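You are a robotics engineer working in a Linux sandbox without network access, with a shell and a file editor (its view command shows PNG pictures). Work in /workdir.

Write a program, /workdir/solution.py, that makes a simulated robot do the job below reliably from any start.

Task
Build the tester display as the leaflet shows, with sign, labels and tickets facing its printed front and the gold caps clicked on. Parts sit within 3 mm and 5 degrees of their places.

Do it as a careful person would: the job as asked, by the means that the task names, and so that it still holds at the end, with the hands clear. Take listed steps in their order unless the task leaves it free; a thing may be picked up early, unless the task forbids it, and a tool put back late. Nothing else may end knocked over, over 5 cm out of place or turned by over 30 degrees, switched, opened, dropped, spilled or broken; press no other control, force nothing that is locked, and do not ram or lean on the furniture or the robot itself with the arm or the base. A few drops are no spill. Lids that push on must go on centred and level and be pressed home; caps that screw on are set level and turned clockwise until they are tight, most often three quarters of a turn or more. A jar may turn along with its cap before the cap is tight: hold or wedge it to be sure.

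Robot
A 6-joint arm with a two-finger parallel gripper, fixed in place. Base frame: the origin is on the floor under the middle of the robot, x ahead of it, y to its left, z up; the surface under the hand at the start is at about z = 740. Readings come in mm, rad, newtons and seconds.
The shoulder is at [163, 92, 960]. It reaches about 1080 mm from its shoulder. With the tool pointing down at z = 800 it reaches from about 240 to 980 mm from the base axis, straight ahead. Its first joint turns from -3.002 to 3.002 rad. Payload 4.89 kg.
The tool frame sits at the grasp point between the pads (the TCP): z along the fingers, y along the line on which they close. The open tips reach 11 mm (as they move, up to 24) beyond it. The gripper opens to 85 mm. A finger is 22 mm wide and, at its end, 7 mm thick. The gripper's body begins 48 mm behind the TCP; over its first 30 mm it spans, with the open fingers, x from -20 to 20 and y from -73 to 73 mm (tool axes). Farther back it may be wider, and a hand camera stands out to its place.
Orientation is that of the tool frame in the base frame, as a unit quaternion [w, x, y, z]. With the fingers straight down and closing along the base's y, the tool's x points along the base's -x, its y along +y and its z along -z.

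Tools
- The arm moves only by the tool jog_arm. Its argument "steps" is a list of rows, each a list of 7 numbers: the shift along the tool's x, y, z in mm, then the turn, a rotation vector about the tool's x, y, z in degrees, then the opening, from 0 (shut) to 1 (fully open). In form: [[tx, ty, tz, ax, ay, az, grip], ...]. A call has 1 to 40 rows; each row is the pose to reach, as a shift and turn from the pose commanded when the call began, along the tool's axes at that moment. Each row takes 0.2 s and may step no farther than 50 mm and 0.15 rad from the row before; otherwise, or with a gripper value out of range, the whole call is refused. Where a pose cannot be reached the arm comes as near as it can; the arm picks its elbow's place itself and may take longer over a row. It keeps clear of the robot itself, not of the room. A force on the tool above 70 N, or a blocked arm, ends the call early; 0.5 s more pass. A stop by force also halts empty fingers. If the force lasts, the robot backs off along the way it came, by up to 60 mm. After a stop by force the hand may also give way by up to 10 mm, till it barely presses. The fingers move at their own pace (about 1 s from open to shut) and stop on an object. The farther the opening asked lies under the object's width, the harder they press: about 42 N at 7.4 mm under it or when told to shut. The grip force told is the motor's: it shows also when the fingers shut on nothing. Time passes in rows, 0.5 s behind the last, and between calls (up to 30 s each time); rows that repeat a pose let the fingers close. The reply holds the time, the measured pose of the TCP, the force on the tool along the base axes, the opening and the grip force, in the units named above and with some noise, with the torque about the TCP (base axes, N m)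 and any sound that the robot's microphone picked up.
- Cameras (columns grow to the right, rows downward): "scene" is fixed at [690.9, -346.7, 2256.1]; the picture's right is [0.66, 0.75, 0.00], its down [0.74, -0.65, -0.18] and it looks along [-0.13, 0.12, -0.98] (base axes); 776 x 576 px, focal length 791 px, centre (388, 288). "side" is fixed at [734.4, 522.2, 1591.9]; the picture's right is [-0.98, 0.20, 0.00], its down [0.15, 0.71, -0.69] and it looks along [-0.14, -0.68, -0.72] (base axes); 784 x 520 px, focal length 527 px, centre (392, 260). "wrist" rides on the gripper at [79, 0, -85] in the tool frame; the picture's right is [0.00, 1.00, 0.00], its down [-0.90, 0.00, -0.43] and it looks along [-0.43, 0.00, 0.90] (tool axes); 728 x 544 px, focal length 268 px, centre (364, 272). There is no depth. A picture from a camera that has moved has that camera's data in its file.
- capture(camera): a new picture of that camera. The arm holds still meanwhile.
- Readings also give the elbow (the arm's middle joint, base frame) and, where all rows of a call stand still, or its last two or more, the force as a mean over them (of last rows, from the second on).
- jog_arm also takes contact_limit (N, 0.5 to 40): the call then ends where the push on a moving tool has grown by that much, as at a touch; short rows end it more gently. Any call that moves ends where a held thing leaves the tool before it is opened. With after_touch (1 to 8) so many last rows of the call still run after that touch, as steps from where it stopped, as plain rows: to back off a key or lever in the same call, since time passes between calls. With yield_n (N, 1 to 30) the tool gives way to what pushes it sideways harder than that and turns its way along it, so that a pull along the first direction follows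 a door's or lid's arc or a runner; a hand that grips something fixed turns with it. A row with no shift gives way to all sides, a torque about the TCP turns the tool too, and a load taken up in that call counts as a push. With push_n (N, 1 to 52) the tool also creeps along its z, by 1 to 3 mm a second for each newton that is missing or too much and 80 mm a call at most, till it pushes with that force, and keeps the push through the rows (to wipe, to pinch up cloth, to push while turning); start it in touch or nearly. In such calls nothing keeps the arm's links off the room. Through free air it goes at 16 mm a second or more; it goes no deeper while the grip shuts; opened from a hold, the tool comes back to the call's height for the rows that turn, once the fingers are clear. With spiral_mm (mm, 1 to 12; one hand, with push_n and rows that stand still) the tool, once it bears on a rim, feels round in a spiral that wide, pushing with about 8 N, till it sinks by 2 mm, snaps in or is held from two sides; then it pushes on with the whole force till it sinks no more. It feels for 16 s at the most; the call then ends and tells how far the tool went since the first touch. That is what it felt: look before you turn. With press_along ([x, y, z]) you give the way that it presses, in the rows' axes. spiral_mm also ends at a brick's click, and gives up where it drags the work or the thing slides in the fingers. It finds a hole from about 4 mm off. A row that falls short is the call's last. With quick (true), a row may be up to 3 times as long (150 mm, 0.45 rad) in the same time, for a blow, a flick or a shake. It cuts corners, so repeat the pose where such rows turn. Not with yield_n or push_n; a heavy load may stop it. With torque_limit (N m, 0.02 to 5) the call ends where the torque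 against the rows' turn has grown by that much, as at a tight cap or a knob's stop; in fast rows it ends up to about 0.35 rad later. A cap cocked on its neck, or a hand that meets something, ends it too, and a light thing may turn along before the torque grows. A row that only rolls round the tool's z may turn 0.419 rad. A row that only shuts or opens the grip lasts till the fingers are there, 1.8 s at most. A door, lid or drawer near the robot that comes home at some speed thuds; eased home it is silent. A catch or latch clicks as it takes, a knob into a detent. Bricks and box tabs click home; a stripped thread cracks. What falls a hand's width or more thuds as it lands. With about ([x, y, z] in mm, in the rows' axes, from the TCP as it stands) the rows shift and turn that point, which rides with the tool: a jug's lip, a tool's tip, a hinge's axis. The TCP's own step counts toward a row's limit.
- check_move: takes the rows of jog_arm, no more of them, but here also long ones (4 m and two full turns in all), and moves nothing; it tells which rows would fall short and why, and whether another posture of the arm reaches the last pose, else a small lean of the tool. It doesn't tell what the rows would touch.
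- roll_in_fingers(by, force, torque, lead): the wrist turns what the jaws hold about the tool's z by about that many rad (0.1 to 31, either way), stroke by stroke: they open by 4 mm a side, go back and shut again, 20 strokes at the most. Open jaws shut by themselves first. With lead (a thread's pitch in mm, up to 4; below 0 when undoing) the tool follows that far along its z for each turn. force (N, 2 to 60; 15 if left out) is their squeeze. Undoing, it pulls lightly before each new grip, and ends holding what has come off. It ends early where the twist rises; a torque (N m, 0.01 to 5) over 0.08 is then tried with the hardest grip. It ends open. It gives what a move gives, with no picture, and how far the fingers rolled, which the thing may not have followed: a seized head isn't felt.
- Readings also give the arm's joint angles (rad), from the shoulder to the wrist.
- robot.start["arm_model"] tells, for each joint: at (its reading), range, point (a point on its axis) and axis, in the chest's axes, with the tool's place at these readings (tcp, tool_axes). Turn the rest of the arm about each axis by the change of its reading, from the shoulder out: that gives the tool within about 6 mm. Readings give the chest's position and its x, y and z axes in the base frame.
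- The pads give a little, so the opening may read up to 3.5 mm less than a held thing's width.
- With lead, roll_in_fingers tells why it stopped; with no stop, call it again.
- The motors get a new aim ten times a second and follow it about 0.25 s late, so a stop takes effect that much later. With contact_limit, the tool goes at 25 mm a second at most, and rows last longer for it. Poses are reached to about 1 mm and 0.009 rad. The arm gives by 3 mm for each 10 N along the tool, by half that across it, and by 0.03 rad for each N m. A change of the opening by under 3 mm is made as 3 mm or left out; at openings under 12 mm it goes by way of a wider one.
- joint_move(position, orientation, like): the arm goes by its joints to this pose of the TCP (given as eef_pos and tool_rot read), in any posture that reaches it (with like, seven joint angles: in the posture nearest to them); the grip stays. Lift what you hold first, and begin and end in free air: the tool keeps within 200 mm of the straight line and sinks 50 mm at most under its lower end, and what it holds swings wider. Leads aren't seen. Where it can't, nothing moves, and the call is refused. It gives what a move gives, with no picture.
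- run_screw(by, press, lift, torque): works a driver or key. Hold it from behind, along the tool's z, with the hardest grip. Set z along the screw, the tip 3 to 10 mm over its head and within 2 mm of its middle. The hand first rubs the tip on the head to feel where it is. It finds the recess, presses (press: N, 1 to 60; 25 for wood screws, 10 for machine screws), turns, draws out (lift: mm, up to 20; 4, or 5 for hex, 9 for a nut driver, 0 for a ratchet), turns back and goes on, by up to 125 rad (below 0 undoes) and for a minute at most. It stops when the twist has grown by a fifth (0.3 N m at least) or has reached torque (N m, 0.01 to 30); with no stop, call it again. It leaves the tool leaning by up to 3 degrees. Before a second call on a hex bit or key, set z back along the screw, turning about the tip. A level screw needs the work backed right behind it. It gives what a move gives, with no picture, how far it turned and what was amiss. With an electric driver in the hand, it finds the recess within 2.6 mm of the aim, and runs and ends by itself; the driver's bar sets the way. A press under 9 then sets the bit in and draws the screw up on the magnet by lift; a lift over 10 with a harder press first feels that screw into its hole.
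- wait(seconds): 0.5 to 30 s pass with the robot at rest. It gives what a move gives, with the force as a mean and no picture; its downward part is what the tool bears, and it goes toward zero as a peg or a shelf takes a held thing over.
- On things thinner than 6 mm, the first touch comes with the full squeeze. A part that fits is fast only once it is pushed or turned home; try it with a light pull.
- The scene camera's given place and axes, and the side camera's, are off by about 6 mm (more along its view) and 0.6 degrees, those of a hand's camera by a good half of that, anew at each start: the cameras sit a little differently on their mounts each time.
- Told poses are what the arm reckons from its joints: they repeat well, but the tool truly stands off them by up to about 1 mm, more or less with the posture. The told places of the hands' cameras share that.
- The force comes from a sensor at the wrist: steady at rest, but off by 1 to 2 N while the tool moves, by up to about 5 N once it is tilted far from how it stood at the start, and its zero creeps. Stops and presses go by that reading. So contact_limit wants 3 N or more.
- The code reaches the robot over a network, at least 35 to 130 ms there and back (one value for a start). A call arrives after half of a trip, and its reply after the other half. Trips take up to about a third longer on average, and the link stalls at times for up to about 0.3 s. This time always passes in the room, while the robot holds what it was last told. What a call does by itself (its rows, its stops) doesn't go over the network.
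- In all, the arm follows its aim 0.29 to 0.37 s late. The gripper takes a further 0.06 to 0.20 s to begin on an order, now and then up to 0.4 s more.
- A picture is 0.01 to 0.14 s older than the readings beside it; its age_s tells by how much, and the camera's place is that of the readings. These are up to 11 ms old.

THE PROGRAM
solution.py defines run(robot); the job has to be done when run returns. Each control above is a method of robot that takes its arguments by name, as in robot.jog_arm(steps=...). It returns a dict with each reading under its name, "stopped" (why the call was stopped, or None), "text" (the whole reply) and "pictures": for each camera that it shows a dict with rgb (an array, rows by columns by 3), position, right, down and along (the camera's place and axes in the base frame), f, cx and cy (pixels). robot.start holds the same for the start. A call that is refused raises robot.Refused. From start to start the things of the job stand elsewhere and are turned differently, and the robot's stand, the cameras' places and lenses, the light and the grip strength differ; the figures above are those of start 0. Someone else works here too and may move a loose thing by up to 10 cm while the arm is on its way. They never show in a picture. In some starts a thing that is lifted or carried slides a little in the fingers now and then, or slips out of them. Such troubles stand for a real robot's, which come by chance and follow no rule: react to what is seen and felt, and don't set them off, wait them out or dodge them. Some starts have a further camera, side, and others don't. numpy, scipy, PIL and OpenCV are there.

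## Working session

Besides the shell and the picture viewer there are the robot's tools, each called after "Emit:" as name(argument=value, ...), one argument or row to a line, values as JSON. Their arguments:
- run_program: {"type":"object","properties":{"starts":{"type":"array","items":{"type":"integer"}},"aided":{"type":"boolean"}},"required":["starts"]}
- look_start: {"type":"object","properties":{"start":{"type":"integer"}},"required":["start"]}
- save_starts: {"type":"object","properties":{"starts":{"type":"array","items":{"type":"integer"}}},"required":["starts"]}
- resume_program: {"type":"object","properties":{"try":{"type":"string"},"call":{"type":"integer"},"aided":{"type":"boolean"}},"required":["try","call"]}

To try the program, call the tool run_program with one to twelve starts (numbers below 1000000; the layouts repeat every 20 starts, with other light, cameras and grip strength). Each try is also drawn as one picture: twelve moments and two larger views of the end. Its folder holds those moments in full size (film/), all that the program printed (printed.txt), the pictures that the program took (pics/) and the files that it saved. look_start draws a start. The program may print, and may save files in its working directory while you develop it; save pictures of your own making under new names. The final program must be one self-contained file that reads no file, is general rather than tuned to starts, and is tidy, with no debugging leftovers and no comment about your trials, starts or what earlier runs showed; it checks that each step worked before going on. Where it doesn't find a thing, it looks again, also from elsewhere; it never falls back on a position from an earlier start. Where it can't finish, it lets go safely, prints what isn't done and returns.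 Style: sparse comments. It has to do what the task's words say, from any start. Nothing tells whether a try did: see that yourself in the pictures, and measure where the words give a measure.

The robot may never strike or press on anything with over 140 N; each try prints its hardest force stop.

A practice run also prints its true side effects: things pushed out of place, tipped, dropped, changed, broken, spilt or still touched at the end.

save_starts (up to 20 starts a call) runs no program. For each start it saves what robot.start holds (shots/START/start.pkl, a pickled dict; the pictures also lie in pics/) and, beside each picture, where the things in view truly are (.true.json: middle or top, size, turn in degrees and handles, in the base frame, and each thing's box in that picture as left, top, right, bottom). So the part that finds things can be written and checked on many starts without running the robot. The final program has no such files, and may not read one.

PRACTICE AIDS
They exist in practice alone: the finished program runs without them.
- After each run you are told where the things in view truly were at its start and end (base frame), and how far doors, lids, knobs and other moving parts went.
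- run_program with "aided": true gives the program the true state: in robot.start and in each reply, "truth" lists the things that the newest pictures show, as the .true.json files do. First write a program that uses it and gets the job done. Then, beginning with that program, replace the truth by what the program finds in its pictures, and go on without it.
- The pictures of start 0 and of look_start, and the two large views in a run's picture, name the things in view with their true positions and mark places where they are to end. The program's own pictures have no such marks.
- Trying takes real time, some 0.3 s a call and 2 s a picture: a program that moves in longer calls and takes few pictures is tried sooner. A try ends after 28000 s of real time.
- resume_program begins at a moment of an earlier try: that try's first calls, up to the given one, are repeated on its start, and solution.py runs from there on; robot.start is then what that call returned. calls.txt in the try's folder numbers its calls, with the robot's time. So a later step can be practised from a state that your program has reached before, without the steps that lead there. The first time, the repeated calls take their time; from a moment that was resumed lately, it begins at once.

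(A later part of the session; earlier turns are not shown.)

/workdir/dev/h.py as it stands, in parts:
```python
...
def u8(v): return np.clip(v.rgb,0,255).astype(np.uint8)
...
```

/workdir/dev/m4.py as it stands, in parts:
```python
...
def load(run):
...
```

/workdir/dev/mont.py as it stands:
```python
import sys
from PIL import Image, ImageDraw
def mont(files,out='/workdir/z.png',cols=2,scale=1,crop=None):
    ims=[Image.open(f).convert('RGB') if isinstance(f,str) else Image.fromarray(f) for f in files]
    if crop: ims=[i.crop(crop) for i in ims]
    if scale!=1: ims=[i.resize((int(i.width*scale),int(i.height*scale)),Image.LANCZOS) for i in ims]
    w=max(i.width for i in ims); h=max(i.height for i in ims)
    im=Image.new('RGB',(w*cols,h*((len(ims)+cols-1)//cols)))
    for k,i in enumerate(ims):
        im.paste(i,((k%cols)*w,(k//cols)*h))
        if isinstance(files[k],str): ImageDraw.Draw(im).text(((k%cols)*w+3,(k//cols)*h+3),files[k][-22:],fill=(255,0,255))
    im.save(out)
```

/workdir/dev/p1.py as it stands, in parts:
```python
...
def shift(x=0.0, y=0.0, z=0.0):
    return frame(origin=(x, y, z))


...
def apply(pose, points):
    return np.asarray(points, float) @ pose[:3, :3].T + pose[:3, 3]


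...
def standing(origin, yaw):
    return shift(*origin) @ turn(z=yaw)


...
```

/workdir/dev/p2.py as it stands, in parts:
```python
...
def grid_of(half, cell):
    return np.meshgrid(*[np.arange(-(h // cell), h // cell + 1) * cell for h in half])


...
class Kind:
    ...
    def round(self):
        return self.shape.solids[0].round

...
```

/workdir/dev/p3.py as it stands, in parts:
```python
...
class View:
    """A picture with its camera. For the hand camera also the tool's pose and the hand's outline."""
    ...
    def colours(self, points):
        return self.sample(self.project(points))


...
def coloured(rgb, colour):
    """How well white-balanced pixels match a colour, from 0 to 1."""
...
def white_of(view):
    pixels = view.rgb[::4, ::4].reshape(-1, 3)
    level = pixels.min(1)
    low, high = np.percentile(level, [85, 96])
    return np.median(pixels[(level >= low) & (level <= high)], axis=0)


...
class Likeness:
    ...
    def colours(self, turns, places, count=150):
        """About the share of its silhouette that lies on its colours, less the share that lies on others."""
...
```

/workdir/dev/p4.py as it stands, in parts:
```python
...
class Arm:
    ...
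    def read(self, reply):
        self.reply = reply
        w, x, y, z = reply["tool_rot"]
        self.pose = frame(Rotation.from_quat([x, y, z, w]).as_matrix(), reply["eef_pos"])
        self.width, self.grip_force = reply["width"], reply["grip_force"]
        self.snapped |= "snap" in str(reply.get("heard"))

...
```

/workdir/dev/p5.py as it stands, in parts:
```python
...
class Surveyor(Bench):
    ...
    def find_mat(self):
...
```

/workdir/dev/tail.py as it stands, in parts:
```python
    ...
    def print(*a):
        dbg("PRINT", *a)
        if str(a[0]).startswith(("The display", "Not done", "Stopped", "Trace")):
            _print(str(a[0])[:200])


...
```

View /workdir/runs/040_start298/film.png

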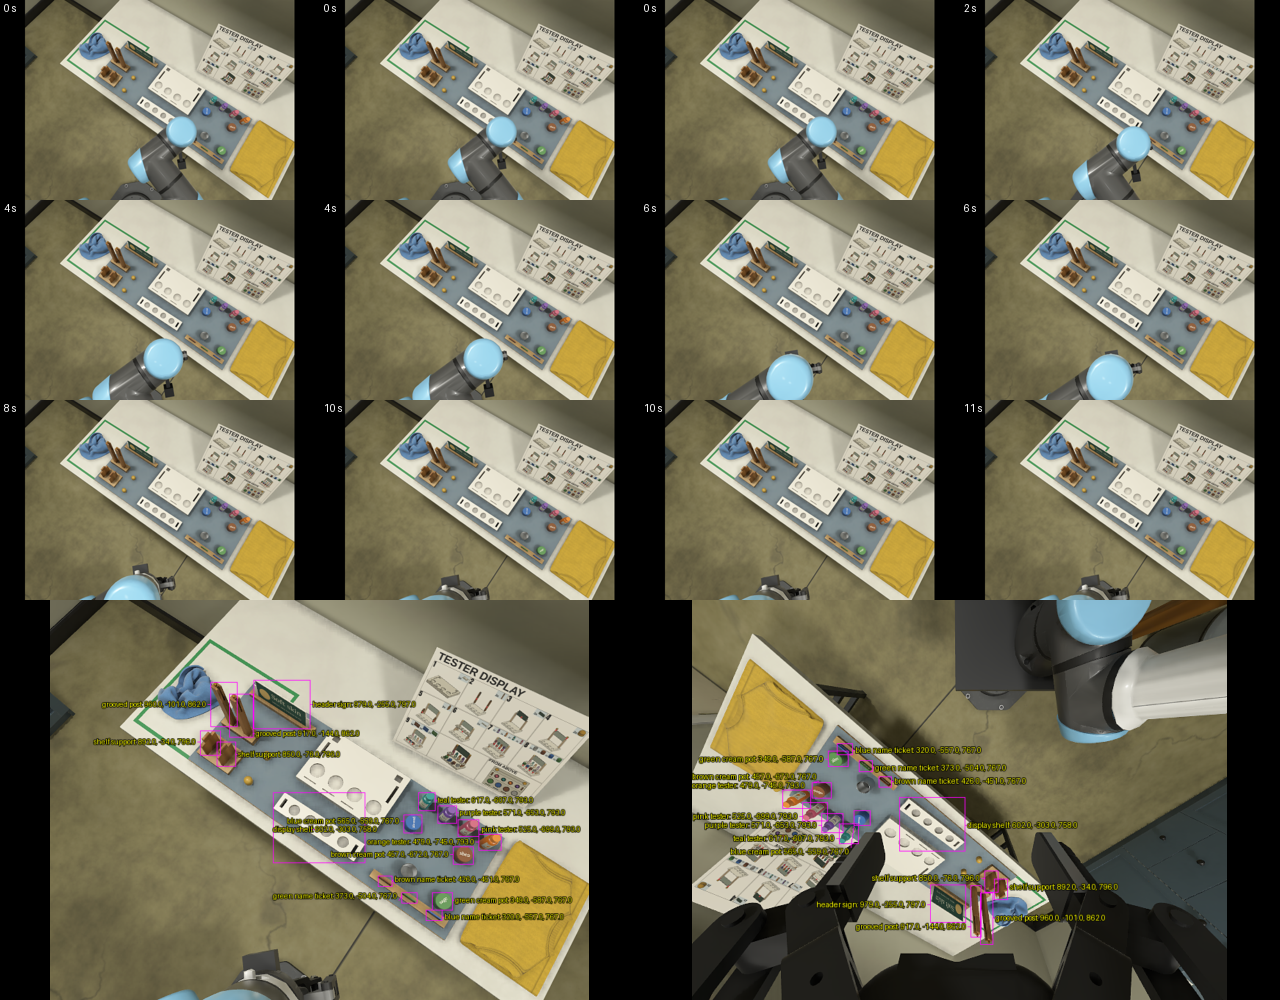

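```bash
cd /workdir; export OMP_NUM_THREADS=1 OPENBLAS_NUM_THREADS=1; cat runs/040_start298/pics/001_scene.json | head -c 600; echo; cat > /tmp/m1.py <<'E'
exec(open('dev/h.py').read())
def pic(f):
    d=json.load(open(f+'.json')); d['rgb']=cv2.imread(f+'.png')[...,::-1]; return d
rows=[]
for k in ('001','005','011'):
    d=pic(f'runs/040_start298/pics/{k}_scene'); 
    if k=='001': print(list(d))
    view=View(d); w=white_of(view)
    rgb = cv2.GaussianBlur(view.rgb * (235 / w), (0, 0), 1.2)
    m=coloured(rgb, "mat") * (np.abs(rgb[..., 2] - 140) < 60)
    find_mat(view,np.array([400,-400,1000.]),0)
    sign=standing(np.r_[979,-255,749],-135); true=sign@shift(307,-127)
    x,y=grid_of((420,150),10); P=apply(true,np.stack([x,y,0*x],-1)).reshape(-1,3)
    c=np.median(view.colours(P)*235/w,axis=0); print(w,c,cv2.cvtColor(np.float32(c)[None,None],cv2.COLOR_RGB2HSV)[0,0])
    rows.append(np.vstack([cv2.resize(u8(view),(388,288),interpolation=cv2.INTER_AREA),cv2.resize(np.uint8(np.dstack([m]*3)*255),(388,288),interpolation=cv2.INTER_AREA)]))
cv2.imwrite('/tmp/a.png',np.hstack(rows)[...,::-1])
E
python3 /tmp/m1.py
```

```text
{"position": [337.3, -282.3, 1837.7], "right": [-0.1715, -0.9852, 0.0], "down": [-0.9402, 0.1637, -0.2986], "along": [0.2942, -0.0512, -0.9544], "f": 579.0, "cx": 388.0, "cy": 288.0, "age_s": 0.128}
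['position', 'right', 'down', 'along', 'f', 'cx', 'cy', 'age_s', 'rgb']
mat 0.12 [ 794.2  -228.06  749.      0.      0.     42.  ]
[255. 255. 255.] [185.29 191.13 186.23] [129.62   0.03 191.13]
mat 0.11 [ 824.73 -249.63  749.      0.      0.     36.  ]
[255. 255. 255.] [184.58 189.95 183.24] [108.07   0.04 189.95]
mat 0.11 [ 824.73 -249.63  749.      0.      0.     36.  ]
[255. 255. 255.] [184.53 189.71 183.39] [109.25   0.03 189.71]
```

```bash
cd /workdir; python3 - <<'E'
import cv2,numpy as np
a=cv2.imread('runs/040_start298/pics/011_scene.png'); b=cv2.imread('runs/040_start298/pics/000_wrist.png')
cv2.imwrite('/tmp/a.png',np.hstack([a,cv2.copyMakeBorder(b,0,a.shape[0]-b.shape[0],0,0,0)]) if a.shape[0]>=b.shape[0] else a)
E
```

```text
(no output)
```

View /tmp/a.png

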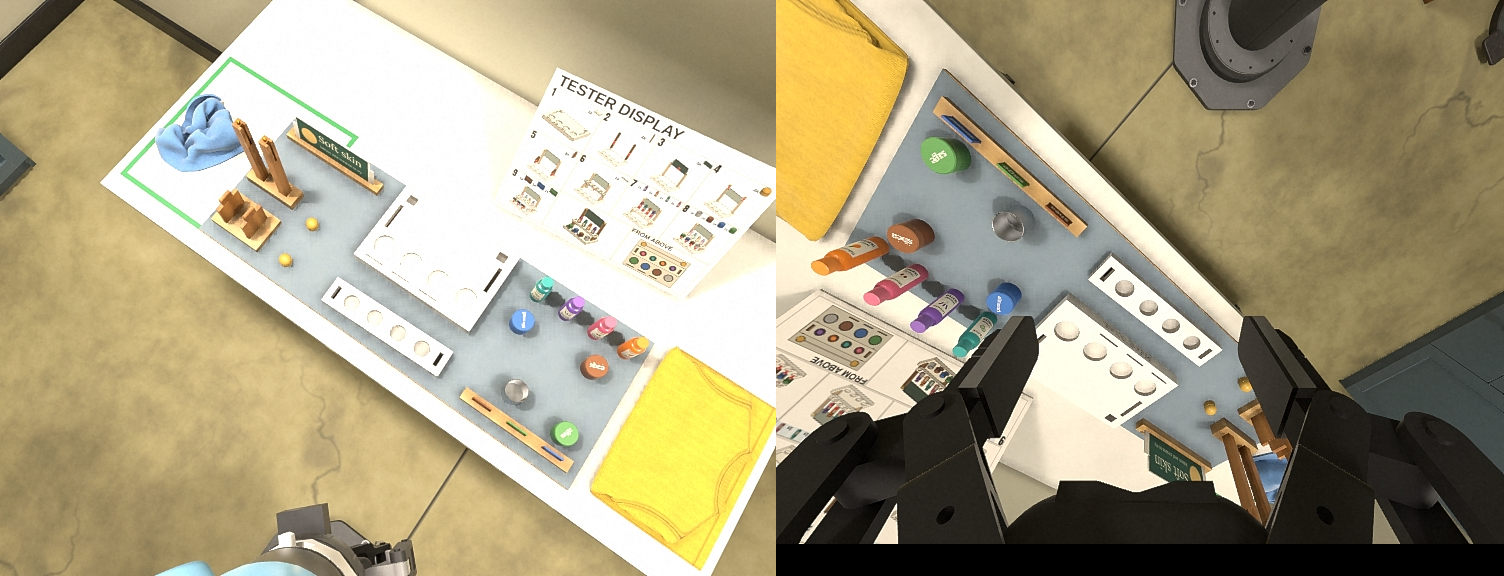

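View /workdir/runs/040_start289/film.png

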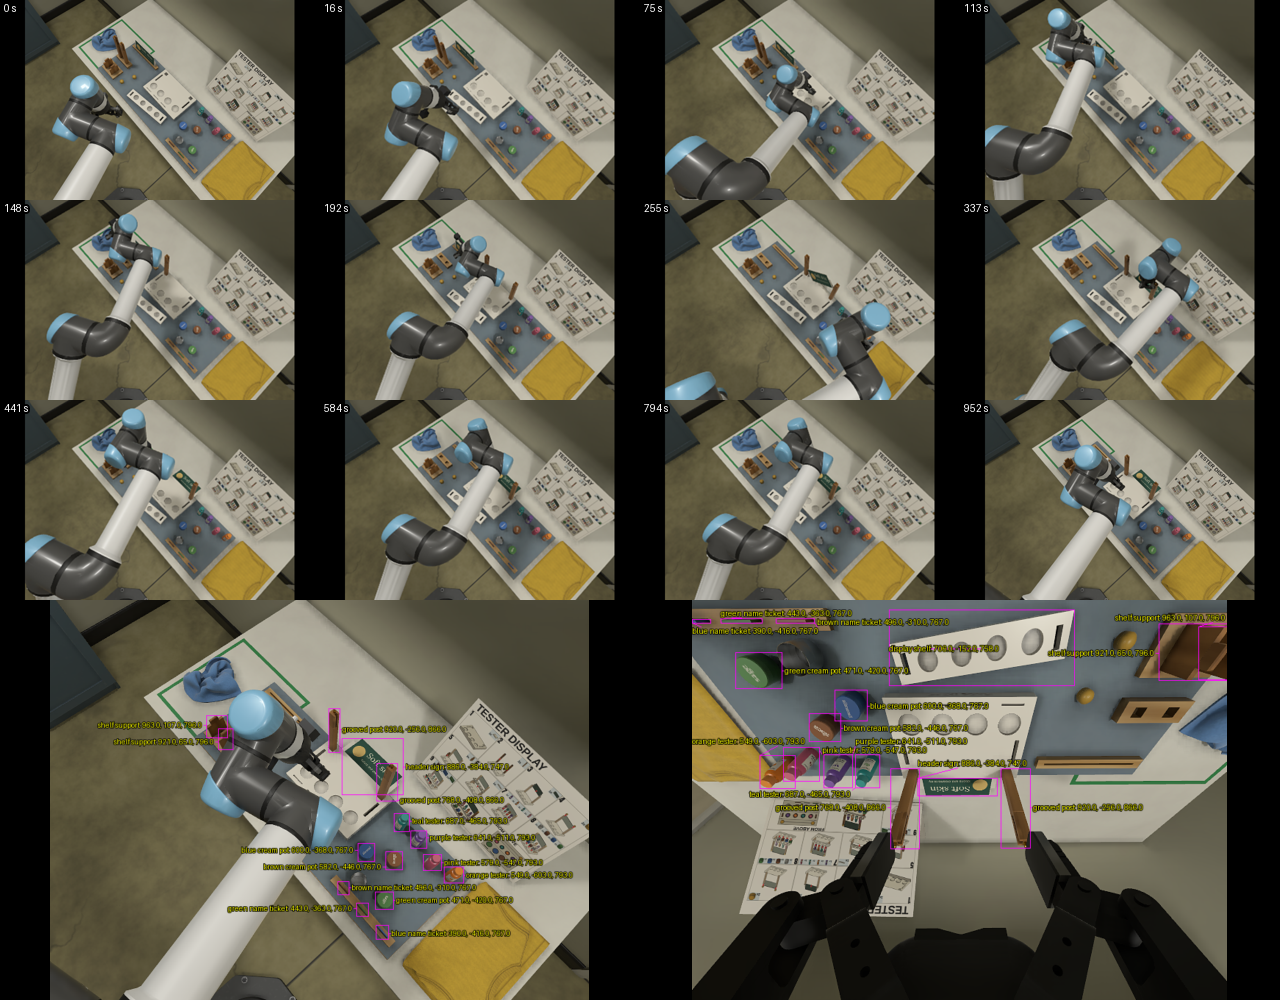

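```bash
cd /workdir; ls runs/040_start289/pics | grep png | tr '\n' ' ' | head -c 1500; echo; sed -n 1,268p dev/p6.py
```

```text
000_scene.png 000_side.png 000_wrist.png 001_scene.png 003_wrist.png 006_wrist.png 008_wrist.png 011_wrist.png 013_wrist.png 016_wrist.png 018_wrist.png 021_wrist.png 025_wrist.png 028_wrist.png 031_wrist.png 033_wrist.png 036_wrist.png 039_wrist.png 045_wrist.png 054_wrist.png 065_wrist.png 068_wrist.png 084_wrist.png 095_wrist.png 099_wrist.png 101_wrist.png 112_wrist.png 131_wrist.png 133_wrist.png 135_wrist.png 140_wrist.png 142_wrist.png 144_wrist.png 146_wrist.png 148_wrist.png 150_wrist.png 153_wrist.png 156_wrist.png 158_wrist.png 160_wrist.png 163_wrist.png 165_wrist.png 176_wrist.png 178_wrist.png 180_wrist.png 182_wrist.png 185_wrist.png 191_wrist.png 193_wrist.png 196_wrist.png 198_wrist.png 200_wrist.png 202_wrist.png 204_wrist.png 207_wrist.png 209_wrist.png 211_wrist.png 213_wrist.png 215_wrist.png 221_wrist.png 223_wrist.png 225_wrist.png 227_wrist.png 229_wrist.png 232_wrist.png 234_wrist.png 237_wrist.png 239_wrist.png 241_wrist.png 243_wrist.png 245_wrist.png 251_wrist.png 253_wrist.png 255_wrist.png 257_wrist.png 259_wrist.png 261_wrist.png 263_wrist.png 266_wrist.png 268_wrist.png 270_wrist.png 272_wrist.png 274_wrist.png 280_wrist.png 282_wrist.png 284_wrist.png 286_wrist.png 288_wrist.png 290_wrist.png 292_wrist.png 295_wrist.png 297_wrist.png 299_wrist.png 301_wrist.png 303_wrist.png 309_wrist.png 311_wrist.png 313_wrist.png 315_wrist.png 317_wrist.png 319_wrist.png 321_wrist.png 324_wrist.png 326_wrist.png 328_wrist.png 330_wrist.png 332_wrist.png 
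# ---------------------------------------------------------------- building

STEEPEST = 62.0
PAD_SPOTS = ((11, 11), (7, 7), (4.5, 8), (3, 3), (1.7, 11), (1.35, 1.35))  # from a pad's end and lower side
SIGN_STAND = shift(y=-13.5)
UNSEEN, UNCLICKED = "isn't to be seen in its place", "hasn't clicked"


@dataclass
class Grasp:
    tool: np.ndarray            # the tool in the part's frame
    width: float
    opening: float
    cost: float = 0.0
    entry: np.ndarray = None    # the tool as its fingers begin to shut

    def __post_init__(self):
        self.entry = self.tool if self.entry is None else self.entry


@dataclass
class Goal:
    pose: np.ndarray
    depth: float = 0.0
    cost: float = 0.0
    spin: float = None  # for a part's own place: how it is turned there


def spiral(count):
    """Offsets that cover a disc evenly, from its middle outward, and differently for each count."""
    k = np.arange(count)
    return 0.46 * np.sqrt(k)[:, None] * np.c_[np.sin(2.4 * k + count), np.cos(2.4 * k + count)]


def close_to(a, b, distance, angle):
    change = untwist(inv(a) @ b)
    return norm(change[:3]) < distance and norm(change[3:]) < angle


def rise_over(part, pose, tool):
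    """The way out that takes the finger tips over the part."""
    tips = apply(tool, tip_reach(0) * UP)
    return float(np.clip(apply(pose, part.kind.shape.skin)[:, 2].max() - tips[2] + 12, 20, 80))


def grasps(part, cramped=False):
    """The ways to hold a part. A fallen or cramped one is taken aslant, with the pads' corners if need be."""
    kind, margin = part.kind, part.kind.margins[0]
    for lean, (index, (x, height, inset)), (yaw, width) in itertools.product(
            kind.leans, enumerate(kind.grips), kind.widths.items()):
        tool = shift(x, 0, height) @ pointing_down(yaw, lean) @ shift(z=inset - tip_reach(width))
        yield Grasp(tool, width, width + margin, (lean < 0) / 2 + index / 2)
    for index, (centre, widths) in enumerate(kind.pinches if cramped or tilt(part.pose) > 6 else ()):
        for (yaw, width), lean in itertools.product(widths.items(), np.arange(-180, 180, 7.5)):
            pinch = centre @ pointing_down(yaw, lean)
            side, across, along = (part.pose @ pinch)[2, :3]
            if -along >= np.cos(np.radians(STEEPEST)) and abs(across) < (0.3 if kind.round else 0.6):
                for inset, aside in PAD_SPOTS:
                    tool = pinch @ shift(np.sign(side) * (11 - aside), 0, inset - tip_reach(width))
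                    if gap(apply(tool, hand_points(round(width + 4))), kind.shape.bulk, 1) >= 1:
                        cost = index + (11 - inset) / 4 + (11 - aside) / 10
                        yield Grasp(tool, width, width + min(margin, 14), cost)
    if kind is SIGN and part.fallen:
        yield from scoops(np.sign(part.pose[2, 1]))


def scoops(back_up):
    """Grasps of the lying sign in which one finger reaches under its top edge."""
    for yaw, x, roll, opening in itertools.product((90, -90), (0, 25, -25, 50, -50), (20, 35, 45, 55), (31, 21)):
        sine, cosine = np.sin(np.radians(roll)), np.cos(np.radians(roll))
        inset = min(25, (opening / 2 - 3 - 1.5 * cosine) / sine)
        depth = inset * cosine - 1.5 * sine
        top, hand = shift(x, 0, SIGN.shape.height), pointing_down(yaw) @ shift(z=-tip_reach(3))
        yield Grasp(top @ shift(z=-depth) @ hand, 3, opening, 4 + abs(x) / 20 + 60 / depth,
                    top @ shift(z=-inset) @ turn(x=-back_up * roll) @ hand)


class Planner(Surveyor):
    """Chooses how to take a part and where to take it."""

    def target(self, part):
        """Where a part belongs, going by the parts that take it."""
        if not part.hosts:
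            return self.base @ part.place
        seats = np.tile(part.place[:3, 3] + part.depth * UP, (len(part.hosts), 1))
        if len(seats) == 2:
            seats[:, 0] = [host.place[0, 3] for host in part.hosts]
        moved = np.array([apply(inv(self.base) @ host.pose @ inv(host.place), seat)
                          for host, seat in zip(part.hosts, seats)])
        across = moved[-1] - moved[0]
        return (self.base @ shift(*(moved - seats).mean(0)) @ part.place
                @ turn(z=np.degrees(np.arctan2(across[1], across[0]))))

    def awkwardness(self, tool, width, opening, rise, solids):
        """How tight it is for the hand to come to this pose and to leave it; inf if it can't."""
        stations = [shift(*h * way_out(tool)) @ tool for h in np.linspace(0, rise, 2 + int(rise / 22))]
        if not all(map(self.arm.reaches, (stations[0], stations[-1]))):
            return np.inf
        if gap(apply(tool, hand_points(round(width))), self.grounds(), 0) < -0.8:
            return np.inf
        room = 9.0
        for station in stations:
            room = self.clearance(station, opening, solids, room)
            if room < 1.2:
                return np.inf
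        return 30 / room - 30 / 9 + 150 * max(0, self.arm.posture(stations[-1]).stretch - 0.95)

    def ease(self, pose, choice, solids):
        """The cost of the handiest of some grasps on a part in a pose."""
        lowest = np.inf
        options = [(grasp.cost + slant(pose @ grasp.entry) / 16, grasp) for grasp in choice
                   if slant(pose @ grasp.entry) < STEEPEST]
        for cost, grasp in sorted(options, key=lambda option: option[0]):
            if cost < lowest:
                cost += self.awkwardness(pose @ grasp.entry, grasp.width, grasp.opening, 25, solids)
                lowest = min(lowest, cost)
        return lowest

    def plan(self, part, goals, choice=None):
        """The handiest grasp that is clear both at the part and at one of the goals, with that goal."""
        if not goals:
            return None
        held = part is self.held
        choice = choice or ([Grasp(inv(self.hold), self.grasp.width, 0)] if held else list(grasps(part)))
        solids, known = self.obstacles(part, BASE) + [BASE.solids[0].at(raised(self.base, -2))], {}
        first = part.pose @ np.array([grasp.entry for grasp in choice])
        last = np.array([goal.pose for goal in goals])[:, None] @ np.array([grasp.tool for grasp in choice])
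        costs = np.degrees(np.arccos(np.clip(-last[..., :3, 1] @ self.base[:3, 0], -1, 1))) / 90
        costs += [grasp.cost for grasp in choice]
        for miss in () if held else part.misses:
            tips, camera = norm((first - miss)[:, :3] @ [[0, 79], [0, 0], [0, -85], [1, 1]], axis=1).T
            costs += 8 * (tips < 10) + np.clip(12 - camera / 10, 0, 8)
        costs += [[goal.cost + norm(untwist(inv(part.pose) @ goal.pose)[3:]) / 200] for goal in goals]
        for ends in [last] if held else [first, last]:
            angles = slant(ends)
            costs += np.where(angles > STEEPEST, np.inf, angles / 16 + (angles / 40) ** 2)
            costs += 6 * ends[..., 2, 1] ** 2

        def tightness(pose, tool, width, opening, least):
            key = (np.rint(tool * 20).astype(int).tobytes(), width, opening)
            if key not in known:
                known[key] = self.awkwardness(tool, width, opening, max(least, rise_over(part, pose, tool)), solids)
            return known[key]

        best, lowest = None, np.inf
        for i, j in zip(*np.unravel_index(np.argsort(costs, None), costs.shape)):
            goal, grasp, cost = goals[i], choice[j], costs[i, j]
            if cost >= lowest:
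                break
            if not held:
                cost += tightness(part.pose, first[j], grasp.width, grasp.opening, 0)
            if cost < lowest:
                shortfalls = {0, part.fallen * (2.5 if goal.depth else 5 * (tilt(goal.pose) > 20))}
                cost += min(4 * short + tightness(goal.pose, raised(last[i, j], short), grasp.width,
                                                  grasp.width + part.kind.margins[1], goal.depth + 18)
                            for short in shortfalls)
            if cost < lowest:
                best, lowest = (grasp, goal), cost
        if best: dbg("plan", part.name, "width", best[0].width, "slants", slant(part.pose @ best[0].entry), slant(best[1].pose @ best[0].tool), "yaw", yaw_and_swing(inv(self.base) @ best[1].pose @ best[0].tool)[0], "goal", best[1].spin, untwist(inv(self.mat) @ best[1].pose).round(), lowest)  #dbg
        else: dbg("no plan", part.name, len(goals))  #dbg
        return best

    def free_spots(self, part):
        """Places on the mat with room to set a part down, the roomiest first."""
        x, y = grid_of(np.array(MAT_SIZE) / 2 - 45, 20)
        points = apply(self.mat, np.c_[x.ravel(), y.ravel(), np.full(x.size, 10)])
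        room = np.min([solid.distance(points) for solid in self.obstacles(part)], axis=0)
        worth = np.minimum(room, 75) - 0.03 * norm(points - part.pose[:3, 3], axis=1) - 0.05 * y.ravel()
        worth[room < norm(part.kind.shape.skin[:, :2], axis=1).max() * (0.3 if part.kind is SHELF else 1) + 6] = -np.inf
        found = []
        while len(found) < 5 and worth.max() > -np.inf:
            found.append(points[worth.argmax()])
            worth[norm(points - found[-1], axis=1) < 50] = -np.inf
        return [standing(point - 10 * UP, heading(self.base)) for point in found]

    def ledges(self, sign):
        """Where the fallen sign can lie on the base with room for a finger under its top edge."""
        back_up, solids, goals = np.sign(sign.pose[2, 1]), self.obstacles(sign), []
        lying = shift(z=1.5) @ turn(x=90) @ turn(z=90 - 90 * back_up) @ shift(z=20 - SIGN.shape.height)
        sides = (0, BASE.size[1]), (90, BASE.size[0]), (-90, BASE.size[0])
        for (yaw, across), along in itertools.product(sides, range(-60, 61, 20)):
            pose = self.base @ turn(z=yaw) @ shift(along, -across / 2) @ lying
            goals.append(Goal(pose, 0, self.ease(pose, scoops(back_up), solids) + abs(along) / 30))
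        return goals

    def beds(self, part, spots):
        """Where a fallen part can lie on the mat, the cheaper the more room there is to stand it up."""
        shape, up, solids = part.kind.shape, part.pose[2, :3], self.obstacles(part)
        upper = np.degrees(np.arctan2(up[0], -up[1])) * part.kind.round
        sides = [turn(x=-90) @ turn(z=spin - upper) @ shift(*-shape.middle) for spin in (0, 90, 180, 270)]
        heights = [-apply(side, shape.skin)[:, 2].min() for side in sides]
        sides = [raised(side, height) for side, height in zip(sides, heights) if side[2, :3] @ up > 0.98
                 or height < 1.2 * min(heights) and side[2, :3] @ up > -0.3 + 0.6 * (abs(up[2]) < 0.5)]
        goals = []
        for spot, yaw in itertools.product(spots, range(-180, 180, 30)):
            bed = spot @ turn(z=yaw)
            tools = [bed @ shift(0, shape.height / 3, 12) @ pointing_down(*hand) @ shift(z=-tip_reach(40))
                     for hand in ((0, -35), (180, 45))]
            cost = 40 + sum(min(12, self.awkwardness(tool, 40, 60, 30, solids)) for tool in tools)
            goals += [Goal(bed @ side, 0, cost) for side in sides]
        return goals

    def resting_places(self, part):
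        """Where a part can wait: in its rack, upright on the mat or, if it has fallen, lying more handily."""
        kind, spots = part.kind, self.free_spots(part)
        goals = self.beds(part, spots) if part.fallen else []
        if kind is SIGN and part.fallen:
            goals += self.ledges(part)
        if part.home is not None:
            goals += [Goal(part.home @ turn(z=spin), kind.rack[2] - RACK_FLOOR, spin / 90) for spin in (0, 180)]
        for (rank, spot), yaw in itertools.product(enumerate(spots), range(-180, 180, 30)):
            cost = 4 + rank + abs(yaw) / (100 if part.fallen else 15)
            goals.append(Goal(spot @ turn(z=yaw), 0, cost + 20 * (kind in (SIGN, TICKET))))
        racks, others = self.racks(), self.things(part, BASE)
        base = [BASE.solids[0].at(self.base)]
        return [goal for goal in goals if gap(skin := apply(goal.pose, kind.shape.skin), others, 1) >= 1
                and (goal.depth or gap(skin, others + racks, 4) >= 4 and gap(skin + 5 * UP, base, 4) >= 4)]

    def homeward(self, part, choice):
        """A grasp and a goal that take a part to its own place, or None."""
        if part.kind is SIGN and tilt(part.pose) > 8:
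            return self.plan(part, [Goal(self.base @ SIGN_STAND, spin=0)], choice)
        if part.fallen and part.kind.round:
            return None
        return self.plan(part, [Goal(self.target(part) @ turn(z=spin), part.depth, spin=spin)
                                for spin in part.kind.spins], choice)

    def leads_on(self, part, pose):
        """Whether a part that rested in a pose could be taken to its place or, if it lay, be stood up."""
        present, part.pose = part.pose, pose
        choice = list(grasps(part))
        upright = [goal for goal in self.resting_places(part) if tilt(goal.pose) < 20] if part.fallen else []
        found = self.homeward(part, choice) or self.plan(part, upright, choice)
        part.pose = present
        return found is not None

    def halfway(self, part, choice):
        """A grasp and a goal that leave a part where it is handier to take, or None."""
        goals = [goal for goal in self.resting_places(part) if not close_to(goal.pose, part.pose, 15, 15)]
        tried = []
        while len(tried) < 6 and (found := self.plan(part, goals, choice)):
            if self.leads_on(part, found[1].pose):
                return found
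            tried.append(found)
            goals = [goal for goal in goals if not close_to(goal.pose, found[1].pose, 60, 50)]
        return tried[0] if tried else None

    def next_move(self, part):
        for cramped in (False, True)[int(tilt(part.pose) > 6):]:
            choice = list(grasps(part, cramped))
            found = self.homeward(part, choice) or self.halfway(part, choice)
            if found:
                return found
        return None

    def fingertips_at(self, part, point, stroke=np.zeros(3)):
        """The handiest pose in which the shut finger tips come down to a point and can make a stroke."""
        solids, options = self.obstacles(part, BASE) + [BASE.solids[0].at(raised(self.base, -2))], []
        for lean, yaw in itertools.product(range(0, 51, 10), range(-180, 180, 30)):
            tool = frame((self.base @ pointing_down(yaw, lean))[:3, :3])
            tool = shift(*point - apply(tool, (10 * (lean > 0), 0, tip_reach(0)))) @ tool
            cost = max(self.awkwardness(shift(*share * stroke) @ tool, 0, 0, 25, solids) for share in (0, 0.5, 1))
            if gap(apply(raised(tool, 4), hand_points(0)), part.solids(), 1) >= 1:
                options.append((cost + lean / 8 + abs(yaw) / 200, tool))
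        cost, tool = min(options, key=lambda option: option[0], default=(np.inf, None))
        if cost == np.inf:
            raise NoWay(f"the hand can't get at the {part.name}")
        return tool
```

```bash
cd /workdir; python3 - <<'E'
import cv2,numpy as np
ims=[cv2.resize(cv2.imread(f'runs/040_start289/pics/{k}_wrist.png'),(485,362),interpolation=cv2.INTER_AREA) for k in ('095','099','101','112','131','133','135','140','142')]
cv2.imwrite('/tmp/a.png',np.vstack([np.hstack(ims[i:i+3]) for i in (0,3,6)]))
E
sed -n 300,558p dev/p6.py
```

```text
        self.upset = False

    def approach(self, part, choose):
        """Brings the hand over a part and makes sure of where that is. Returns choose's grasp and goal."""
        arm = self.arm
        for _ in range(4):
            found = choose(part)
            if found is None:
                return None
            grasp, before = found[0], part.pose
            if abs(arm.opening - grasp.opening) > 3:
                arm.grip(grasp.opening)
            tool = before @ grasp.entry
            over = shift(*rise_over(part, before, tool) * way_out(tool)) @ tool
            views = []
            if part.kind in (SIGN, TICKET) and not part.fallen:
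                self.travel(self.within_reach(shift(*15 * UP - 60 * self.base[:3, 1]) @ over))
                views.append(self.look())
            try:
                self.travel(over)
            except NoWay:
                part.misses += (tool,)
                raise
            views.append(self.look())
            pose, share = self.refit(part, before, views, 5)
            dbg("hover", untwist(inv(before) @ pose), share)  #dbg
            if share < (0.45 if part.doubted else part.kind.plain):
                part.doubted = True
                part.lose()
                raise Trouble(f"the {part.name} isn't where it was")
            part.pose = self.facing(part, pose, views)
            change = untwist(inv(before) @ part.pose)
            if part.kind in (POT, TESTER): dbg("facing", change[5])  #dbg
            if norm(change[:3]) < 4 and norm(change[3:]) < 7:
                self.mind_neighbours(part, views)
                return found
        raise Trouble(f"the {part.name} doesn't stand still")

    def mind_neighbours(self, part, views):
        for other in self.standing_about(part):
            if not other.done and other.kind is not CUP and norm((other.pose - part.pose)[:2, 3]) < 170:
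                share = colour_share(other, other.pose, views, self.things(other) + self.racks())
                dbg("neighbour", other.name, share, level=1 + (share > 0.4))  #dbg
                if share < 0.1 and not other.doubted:
                    other.doubted = True
                    raise Trouble(f"the {other.name} isn't where it was")

    def close_on(self, part, grasp):
        arm, tool = self.arm, part.pose @ grasp.entry
        out, rise = way_out(tool), rise_over(part, part.pose, tool)
        over, short = shift(*rise * out) @ tool, 0.0
        part.misses += (tool,)
        arm.settle(shift(*(rise - 8) * out) @ tool)
        flat = gap(apply(tool, hand_points(round(grasp.width))), self.grounds(), 1) < 1
        if arm.advance(-(rise - 8 + 5 * flat) * out, 6, 2 if flat else 5):
            growth = (tip_reach(grasp.opening) - tip_reach(grasp.width)) * tool[2, 2]
            growth -= (grasp.opening - grasp.width) / 2 * abs(tool[2, 1])
            short = (arm.pose - tool)[:3, 3] @ out + (max(growth, 0) if flat else 0.5)
            dbg("touched", short, flat, growth, arm.reply["force"])  #dbg
            if short > 3:
                arm.glide(over)
                raise Trouble(f"the fingers met something at the {part.name}")
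        arm.settle(shift(*short * out) @ tool)
        error = untwist(inv(arm.pose) @ tool) * (1, 0, 1, 0, 1, 0)
        arm.grip(grasp.width - part.kind.squeeze)
        dbg("gripped", arm.width, arm.reply["force"], untwist(inv(tool) @ arm.pose))  #dbg
        widest = grasp.width + 1.5 if grasp.entry is grasp.tool else grasp.opening - 3
        if not max(1.2, grasp.width - 4.5) < arm.width < widest:
            arm.grip(grasp.opening)
            arm.glide(over)
            raise Trouble(f"the fingers missed the {part.name}")
        self.held, self.hold, self.grasp = part, twist(error) @ inv(grasp.tool), grasp
        self.firmness, part.misses = arm.grip_force, ()
        if part.at_home(part.pose) and tilt(part.pose) < 8 and part.kind is not SIGN:
            part.home = standing(part.pose[:3, 3], heading(part.pose))

    def lift(self):
        arm, low = self.arm, self.arm.aim
        way = 36 * way_out(low) if self.grasp.entry is self.grasp.tool else 80 * UP
        try:
            arm.glide(shift(*way) @ low, 10)
        except Trouble:
            if arm.holds():
                arm.advance((low - arm.aim)[:3, 3], 3)
                self.let_go(self.held.pose)
            raise

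    def let_go(self, pose):
        arm, part = self.arm, self.held
        part.pose, self.held = pose, None
        arm.grip(max(arm.width, self.grasp.width) + part.kind.margins[1])
        out = way_out(arm.aim)
        rise = rise_over(part, pose, arm.pose) + max(0.0, (arm.pose - arm.aim)[:3, 3] @ out)
        arm.glide(shift(*rise * out) @ arm.aim, 10)

    def feel_hold(self, view):
        """Updates how the part sits in the fingers. Tells by how much it has slid."""
        part, before = self.held, view.tool @ self.hold
        shape, tips = part.kind.shape, tip_reach(self.arm.width)
        up, across = way_out(view.tool), view.tool[:3, 1]
        axes = frame(np.c_[np.cross(across, up), across, up], apply(view.tool, (tips - 10) * UP))
        pads = apply(view.tool, spots((-10, 0, 10), [0], tips - np.arange(1, 37, 5)))
        swing = 0.4 if slant(view.tool) < 25 or part.kind is SIGN else 2.0

        def tried(penalty, drop, span, loose):
            pose, share = fit(shape, shift(*-drop * up) @ before, [view], span, loose, axes)
            share *= shape.distance(apply(inv(pose), pads)).min() < 0
            return share * min(1.0, 0.8 + colour_share(part, pose, [view]) / 2) - penalty, share, pose

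        found = [tried(0, 0, np.zeros(6), (0.6, 0.4, 0.6, 0.4, swing, 0.4))]
        found += [tried(0.05 + abs(drop) / 400, drop, (0, 0, 4, 0, 0, 0), (0.6, 0.4, 4, 0.4, swing, 0.4))
                  for drop in (-4, 4, 12, 20, 28)]
        if swing > 1:
            found.append(tried(0.03, 0, (3, 0, 3, 0, 0, 0), (3, 0.4, 3, 0.4, 0.4, 0.4)))
        found.append(tried(0.3 / (1 + swing / 2), 0, (6, 0, 12, 0, 6 + 6 * swing, 0), (9, 0.4, 9, 0.4, 15, 0.4)))
        _, share, pose = max(found, key=lambda f: f[0])
        dbg("in hand", untwist(inv(axes) @ pose @ inv(before) @ axes), [f[0] for f in found], self.arm.width)  #dbg
        off_the_pads = part.kind.squeeze > 5 and self.arm.grip_force < 0.78 * self.firmness
        if share < 0.35 or off_the_pads or not -4.5 < self.arm.width - self.grasp.width < 2.5:
            raise Trouble(f"the {part.name} isn't in the fingers as it should be")
        self.hold, part.pose = inv(view.tool) @ pose, pose
        change = untwist(inv(before) @ pose)
        return max(norm(change[:3]), norm(change[3:5]))

    def regrip_sign(self):
        """Stands the held sign on the base, where it levels itself, and takes hold of it anew."""
        arm, sign, stand, old = self.arm, self.held, self.base @ SIGN_STAND, self.grasp
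        self.travel(raised(stand @ old.tool, 55))
        arm.advance(-70 * UP, 7, 3)
        dbg("sign stands", self.height_over(stand), arm.reply["force"], arm.reply["moment"])  #dbg
        sign.pose = stand
        choice = [grasp for grasp in grasps(sign) if grasp.tool[:3, 1] @ old.tool[:3, 1] > 0]
        found = self.plan(sign, [Goal(self.target(sign), sign.depth)], choice)
        self.grasp = found[0] if found else choice[0]
        arm.grip(13)
        arm.settle(stand @ self.grasp.tool)
        arm.grip(0)
        view = self.look()
        pose, _ = fit(SIGN.shape, stand, [view], (7, 0, 0, 0, 0, 0), (7, 0.6, 0.4, 0.6, 0.2, 0.4), stand @ shift(z=65))
        dbg("regripped", untwist(inv(stand) @ pose), _, arm.width)  #dbg
        self.hold = inv(view.tool) @ pose
        self.lift()

    def seen_in_place(self, part, views, span=0.0):
        kind, pose = part.kind, standing(self.target(part)[:3, 3], heading(part.pose))
        spans = np.r_[span, span * (kind is not TICKET), span, kind.play, 0]
        loose = spans + (0.3, 0.3, 0.5, 0.5, 0.5, 0 if kind.round else 1)
        hiding = self.held.solids() if self.held else []
        rim = -np.inf if kind in (SIGN, CAP, SHELF) else pose[2, 3] + part.depth + 0.5
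        return fit(kind.shape, pose, views, spans, loose, raised(pose, 4 * (kind is TICKET)),
                   blockers=self.things(part) + hiding, floor=max(rim, part.veil(pose)))

    def line_up(self, part, spin, doubt):
        """Holds the part over its place and looks at both. Returns the place."""
        aside = shift(y=-60, z=12) if part.kind is SIGN else shift()
        for _ in range(3):
            self.travel(raised(self.target(part) @ aside @ turn(z=spin) @ inv(self.hold), part.depth + 18))
            view = self.look()
            slid = self.feel_hold(view)
            if part.kind.round:
                angle = untwist(inv(part.pose) @ self.facing(part, part.pose, [view]))[5]
                if part.kind in (POT, TESTER): dbg("in hand facing", angle)  #dbg
                self.hold = self.hold @ turn(z=angle * (abs(angle) < 20))
            self.follow_base([view])
            for host in part.hosts:
                pose, share = self.seen_in_place(host, [view], 1.0 * (host.kind is SHELF))
                dbg("host", host.name, untwist(inv(self.base @ host.place) @ pose), share, level=1 + (not doubt))  #dbg
                host.pose = pose if share > 0.5 and (doubt or host.kind is SHELF) else self.base @ host.place
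            target = self.target(part) @ turn(z=spin)
            if slid < 3:
                return target
            if part.kind is SIGN:
                self.regrip_sign()
            elif not self.plan(part, [Goal(target, part.depth)]):
                break
        raise Trouble(f"the {part.name} has slid in the fingers")

    def height_over(self, target):
        return (self.arm.pose @ self.hold)[2, 3] - target[2, 3]

    def seat(self, target, depth, tries):
        """Lowers the held part into a hole, trying beside it where it meets the rim."""
        arm, kind, rim = self.arm, self.held.kind, depth
        above = raised(target @ inv(self.hold), rim + 3)
        arm.glide(raised(above, max(0.0, (arm.aim - above)[2, 3])))
        blocked, doubt = arm.advance((above - arm.aim)[:3, 3], 4), 2.5
        for dx, dy in () if blocked else spiral(tries) * kind.search:
            arm.settle(raised(target @ shift(dx, dy) @ inv(self.hold), rim + 3))
            for length in (depth + 10, 25):
                if arm.advance(-length * UP, 4, 1.5 if kind.squeeze < 5 else 3):
                    break
            sunk = rim - self.height_over(target)
            dbg("descent", (dx, dy), depth - sunk, arm.reply["force"], arm.reply.get("heard"))  #dbg
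            if doubt < sunk < depth - 1.2 and kind is not CAP:
                arm.advance(-(depth - sunk + 6) * UP, 10, 2)
                sunk = rim - self.height_over(target)
                dbg("push", depth - sunk, arm.reply["force"])  #dbg
            if sunk > max(3.5, depth - 6):
                return True
            arm.glide(raised(arm.aim, max(0.0, sunk) + 3), 10)
            if -2.5 < sunk < doubt:
                rim, doubt = rim - sunk, 1.4
        arm.glide(raised(arm.aim, 15), 10)
        return False

    def seat_sign(self, sign, target):
        """Dips one tab into its groove, leans that post aside a little, and swings the other tab in."""
        arm = self.arm

        def tipped(x, z, angle):
            return target @ shift(x, 0, sign.depth + z) @ turn(y=-angle) @ inv(self.hold)

        arm.glide(raised(arm.aim, 24))
        arm.glide(tipped(0, 42, 0))
        arm.settle(tipped(2.3, 40, 6))
        arm.jog([arm.aim] * 3)
        free = np.array(arm.reply["moment"])
        for pose in (tipped(2.3, 1.7, 6), tipped(-2.5, 1.7, 6), tipped(-1.9, -9, 0), tipped(0, -14, 0)):
            stopped = arm.jog(between(arm.aim, pose, 4, 1), contact_limit=4)
            torque = (arm.reply["moment"] - free) @ target[:3, 1]
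            dbg("sign entry", bool(stopped), self.height_over(target), arm.reply["force"], torque)  #dbg
            if stopped or abs(torque) > 0.16:
                break
        else:
            arm.advance((raised(self.base @ sign.place @ inv(self.hold), -9) - arm.aim)[:3, 3], 7)
            dbg("sign down", self.height_over(target), arm.reply["force"])  #dbg
            if self.height_over(target) < 8:
                return True
        arm.glide(raised(arm.aim, sign.depth + 45 - self.height_over(target)), 10)
        return False

    def wedge(self):
        """Turns a seated ticket till its ends touch opposite walls of its slot, which keeps it from tipping."""
        arm = self.arm
        axis = shift(*(arm.aim @ self.hold)[:3, 3])
        arm.jog([axis @ turn(z=angle) @ inv(axis) @ arm.aim for angle in np.arange(0.25, 3.6, 0.25)], torque_limit=0.15)
        dbg("wedge", untwist(inv(self.base) @ arm.pose @ self.hold))  #dbg

    def install(self, part, spin):
        """Puts the held part in its place."""
        self.arm.snapped = False
        for attempt, tries in enumerate((7, 16, 30)):
            if part.kind is SIGN and (attempt or tilt(part.pose) > 8):
                self.regrip_sign()
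            target = self.line_up(part, spin, attempt > 0)
            dbg_state(self, "inspected " + part.name)  #dbg
            if self.seat_sign(part, target) if part.kind is SIGN else self.seat(target, part.depth, tries):
                break
        else:
            raise Trouble(f"the {part.name} doesn't go in")
        if part.kind is CAP and not self.arm.snapped:
            self.arm.advance(-14 * UP, 24, 2)
            dbg("click", self.arm.reply.get("heard"), self.arm.reply["force"])  #dbg
        if part.kind is TICKET:
            self.wedge()
        part.done = True
        self.let_go(target @ turn(z=-spin))
        part.clicked = part.kind is CAP and self.arm.snapped
```

View /tmp/a.png

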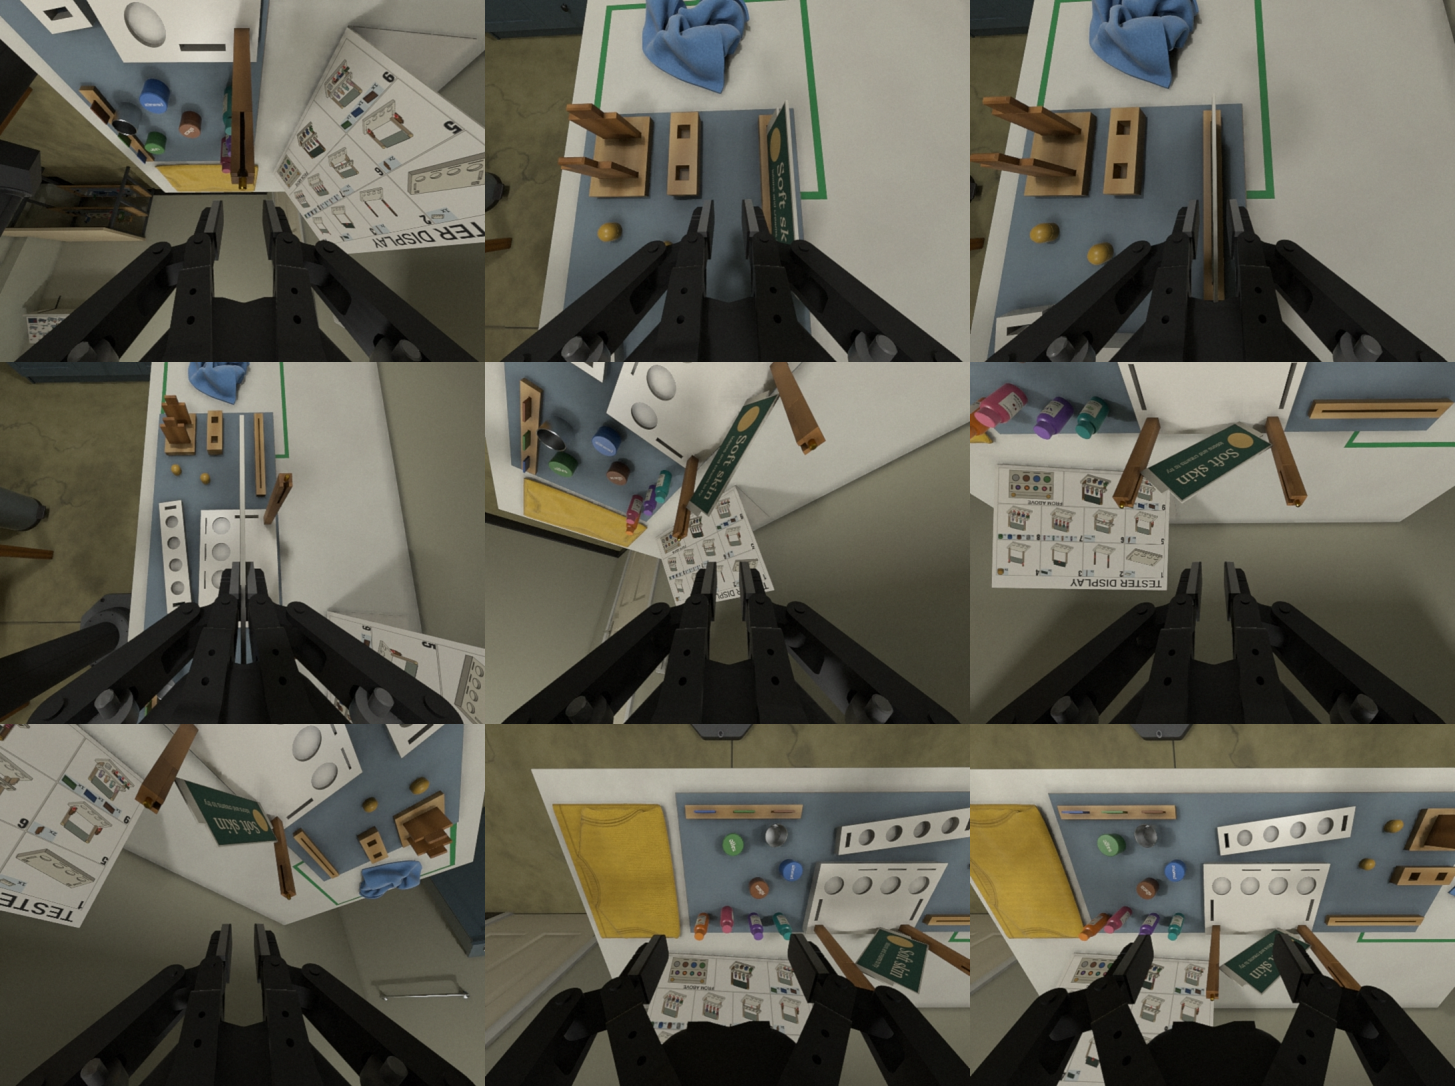

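```bash
cd /workdir; cat > solution.py <<'E'
def run(robot):
    s = robot.start
    print(s["eef_pos"], s["tool_rot"], s["force"], s["moment"], s["width"], s["grip_force"], s["stopped"], s.get("heard"))
    for cam in ("side", "scene"):
        r = robot.capture(camera=cam)
    t = r.get("truth")
    t = t["things"] if isinstance(t, dict) else t
    for x in t:
        if "sign" in x["name"] or "post" in x["name"]:
            print({k: v for k, v in x.items() if k not in ("box",)})
E
```

```text
(no output)
```

Emit:
resume_program(
  try="040_start289",
  call=104,
  aided=true,
)

```text
start 289: the program ran to its end; ended at 230 s after 2 calls; force stops 0; side effects: display sign is still touched; picture: runs/041_start289/film.png
truly, at the start (base frame, mm): shelf support middle [963.0, 107.0, 796.0], turned -135.0 degrees; grooved post middle [1030.0, 40.0, 862.0], turned -135.0 degrees; shelf support middle [921.0, 65.0, 796.0], turned -135.0 degrees; grooved post middle [988.0, -2.0, 862.0], turned -135.0 degrees; display shelf middle [706.0, -152.0, 758.0], turned 53.0 degrees; header sign middle [1050.0, -113.0, 797.0], turned -135.0 degrees; pink tester middle [579.0, -547.0, 793.0], turned 122.0 degrees; teal tester middle [687.0, -465.0, 793.0], turned -147.0 degrees; orange tester middle [549.0, -603.0, 793.0], turned -120.0 degrees; purple tester middle [641.0, -511.0, 793.0], turned -141.0 degrees; green cream pot middle [471.0, -420.0, 767.0], turned 153.0 degrees; green name ticket middle [443.0, -363.0, 767.0], turned -135.0 degrees; blue cream pot middle [600.0, -368.0, 767.0], turned -45.0 degrees; blue name ticket middle [390.0, -416.0, 767.0], turned -135.0 degrees; brown cream pot middle [582.0, -446.0, 767.0], turned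 178.0 degrees; brown name ticket middle [496.0, -310.0, 767.0], turned -135.0 degrees
truly, at the end (base frame, mm): shelf support middle [963.0, 107.0, 796.0], turned -135.0 degrees; grooved post middle [765.0, -411.0, 867.0], turned 45.0 degrees; shelf support middle [921.0, 65.0, 796.0], turned -135.0 degrees; grooved post middle [920.0, -256.0, 866.0], turned -135.0 degrees; display shelf middle [706.0, -152.0, 758.0], turned 53.0 degrees; header sign middle [843.0, -333.0, 941.0], turned -135.0 degrees; pink tester middle [579.0, -547.0, 793.0], turned 122.0 degrees; teal tester middle [687.0, -465.0, 793.0], turned -147.0 degrees; orange tester middle [549.0, -603.0, 793.0], turned -120.0 degrees; purple tester middle [641.0, -511.0, 793.0], turned -141.0 degrees; green cream pot middle [471.0, -420.0, 767.0], turned 154.0 degrees; green name ticket middle [443.0, -363.0, 767.0], turned -135.0 degrees; blue cream pot middle [600.0, -368.0, 767.0], turned -45.0 degrees; blue name ticket middle [390.0, -416.0, 767.0], turned -135.0 degrees; brown cream pot middle [582.0, -446.0, 767.0], turned 178.0 degrees; brown name ticket middle [496.0, -310.0, 767.0], turned -135.0 degrees
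[822.0, -353.5, 978.6] [-0.111, 0.884, 0.365, 0.272] [0.1, 1.9, 3.2] [-0.29, 0.08, -0.06] 2.8 32.8 None None
{'name': 'grooved post', 'centre': [765.0, -411.0, 867.0], 'size': [20.0, 18.0, 219.0], 'yaw': 45.0, 'tilt': 2, 'foot_top_z': [757.0, 976.0]}
{'name': 'grooved post', 'centre': [920.0, -256.0, 866.0], 'size': [20.0, 18.0, 219.0], 'yaw': -135.0, 'tilt': 0, 'foot_top_z': [757.0, 976.0]}
{'name': 'header sign', 'centre': [843.0, -333.0, 941.0], 'size': [206.0, 3.0, 88.0], 'yaw': -135.0, 'tilt': 6, 'foot_top_z': [886.0, 996.0]}
```

```bash
cd /workdir; cat > solution.py <<'E'
import numpy as np
def run(robot):
    s = robot.start
    def uv(p):
        d = np.array(p[:2]) - (844, -332)
        return np.round([-(d[0] + d[1]) / 2 ** .5, (d[0] - d[1]) / 2 ** .5, p[2]], 1)
    print(uv(s["eef_pos"]), s["tool_rot"], s["force"], s["moment"], s["width"], s["grip_force"], s["stopped"], s.get("heard"))
    for cam in ("wrist", "side", "scene"):
        r = robot.capture(camera=cam)
    t = r.get("truth")
    t = t["things"] if isinstance(t, dict) else t
    for x in t:
        if "sign" in x["name"] or "post" in x["name"]:
            print(x["name"], uv(x["centre"]), x["yaw"], x["tilt"], x["foot_top_z"])
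E
```

```text
(no output)
```

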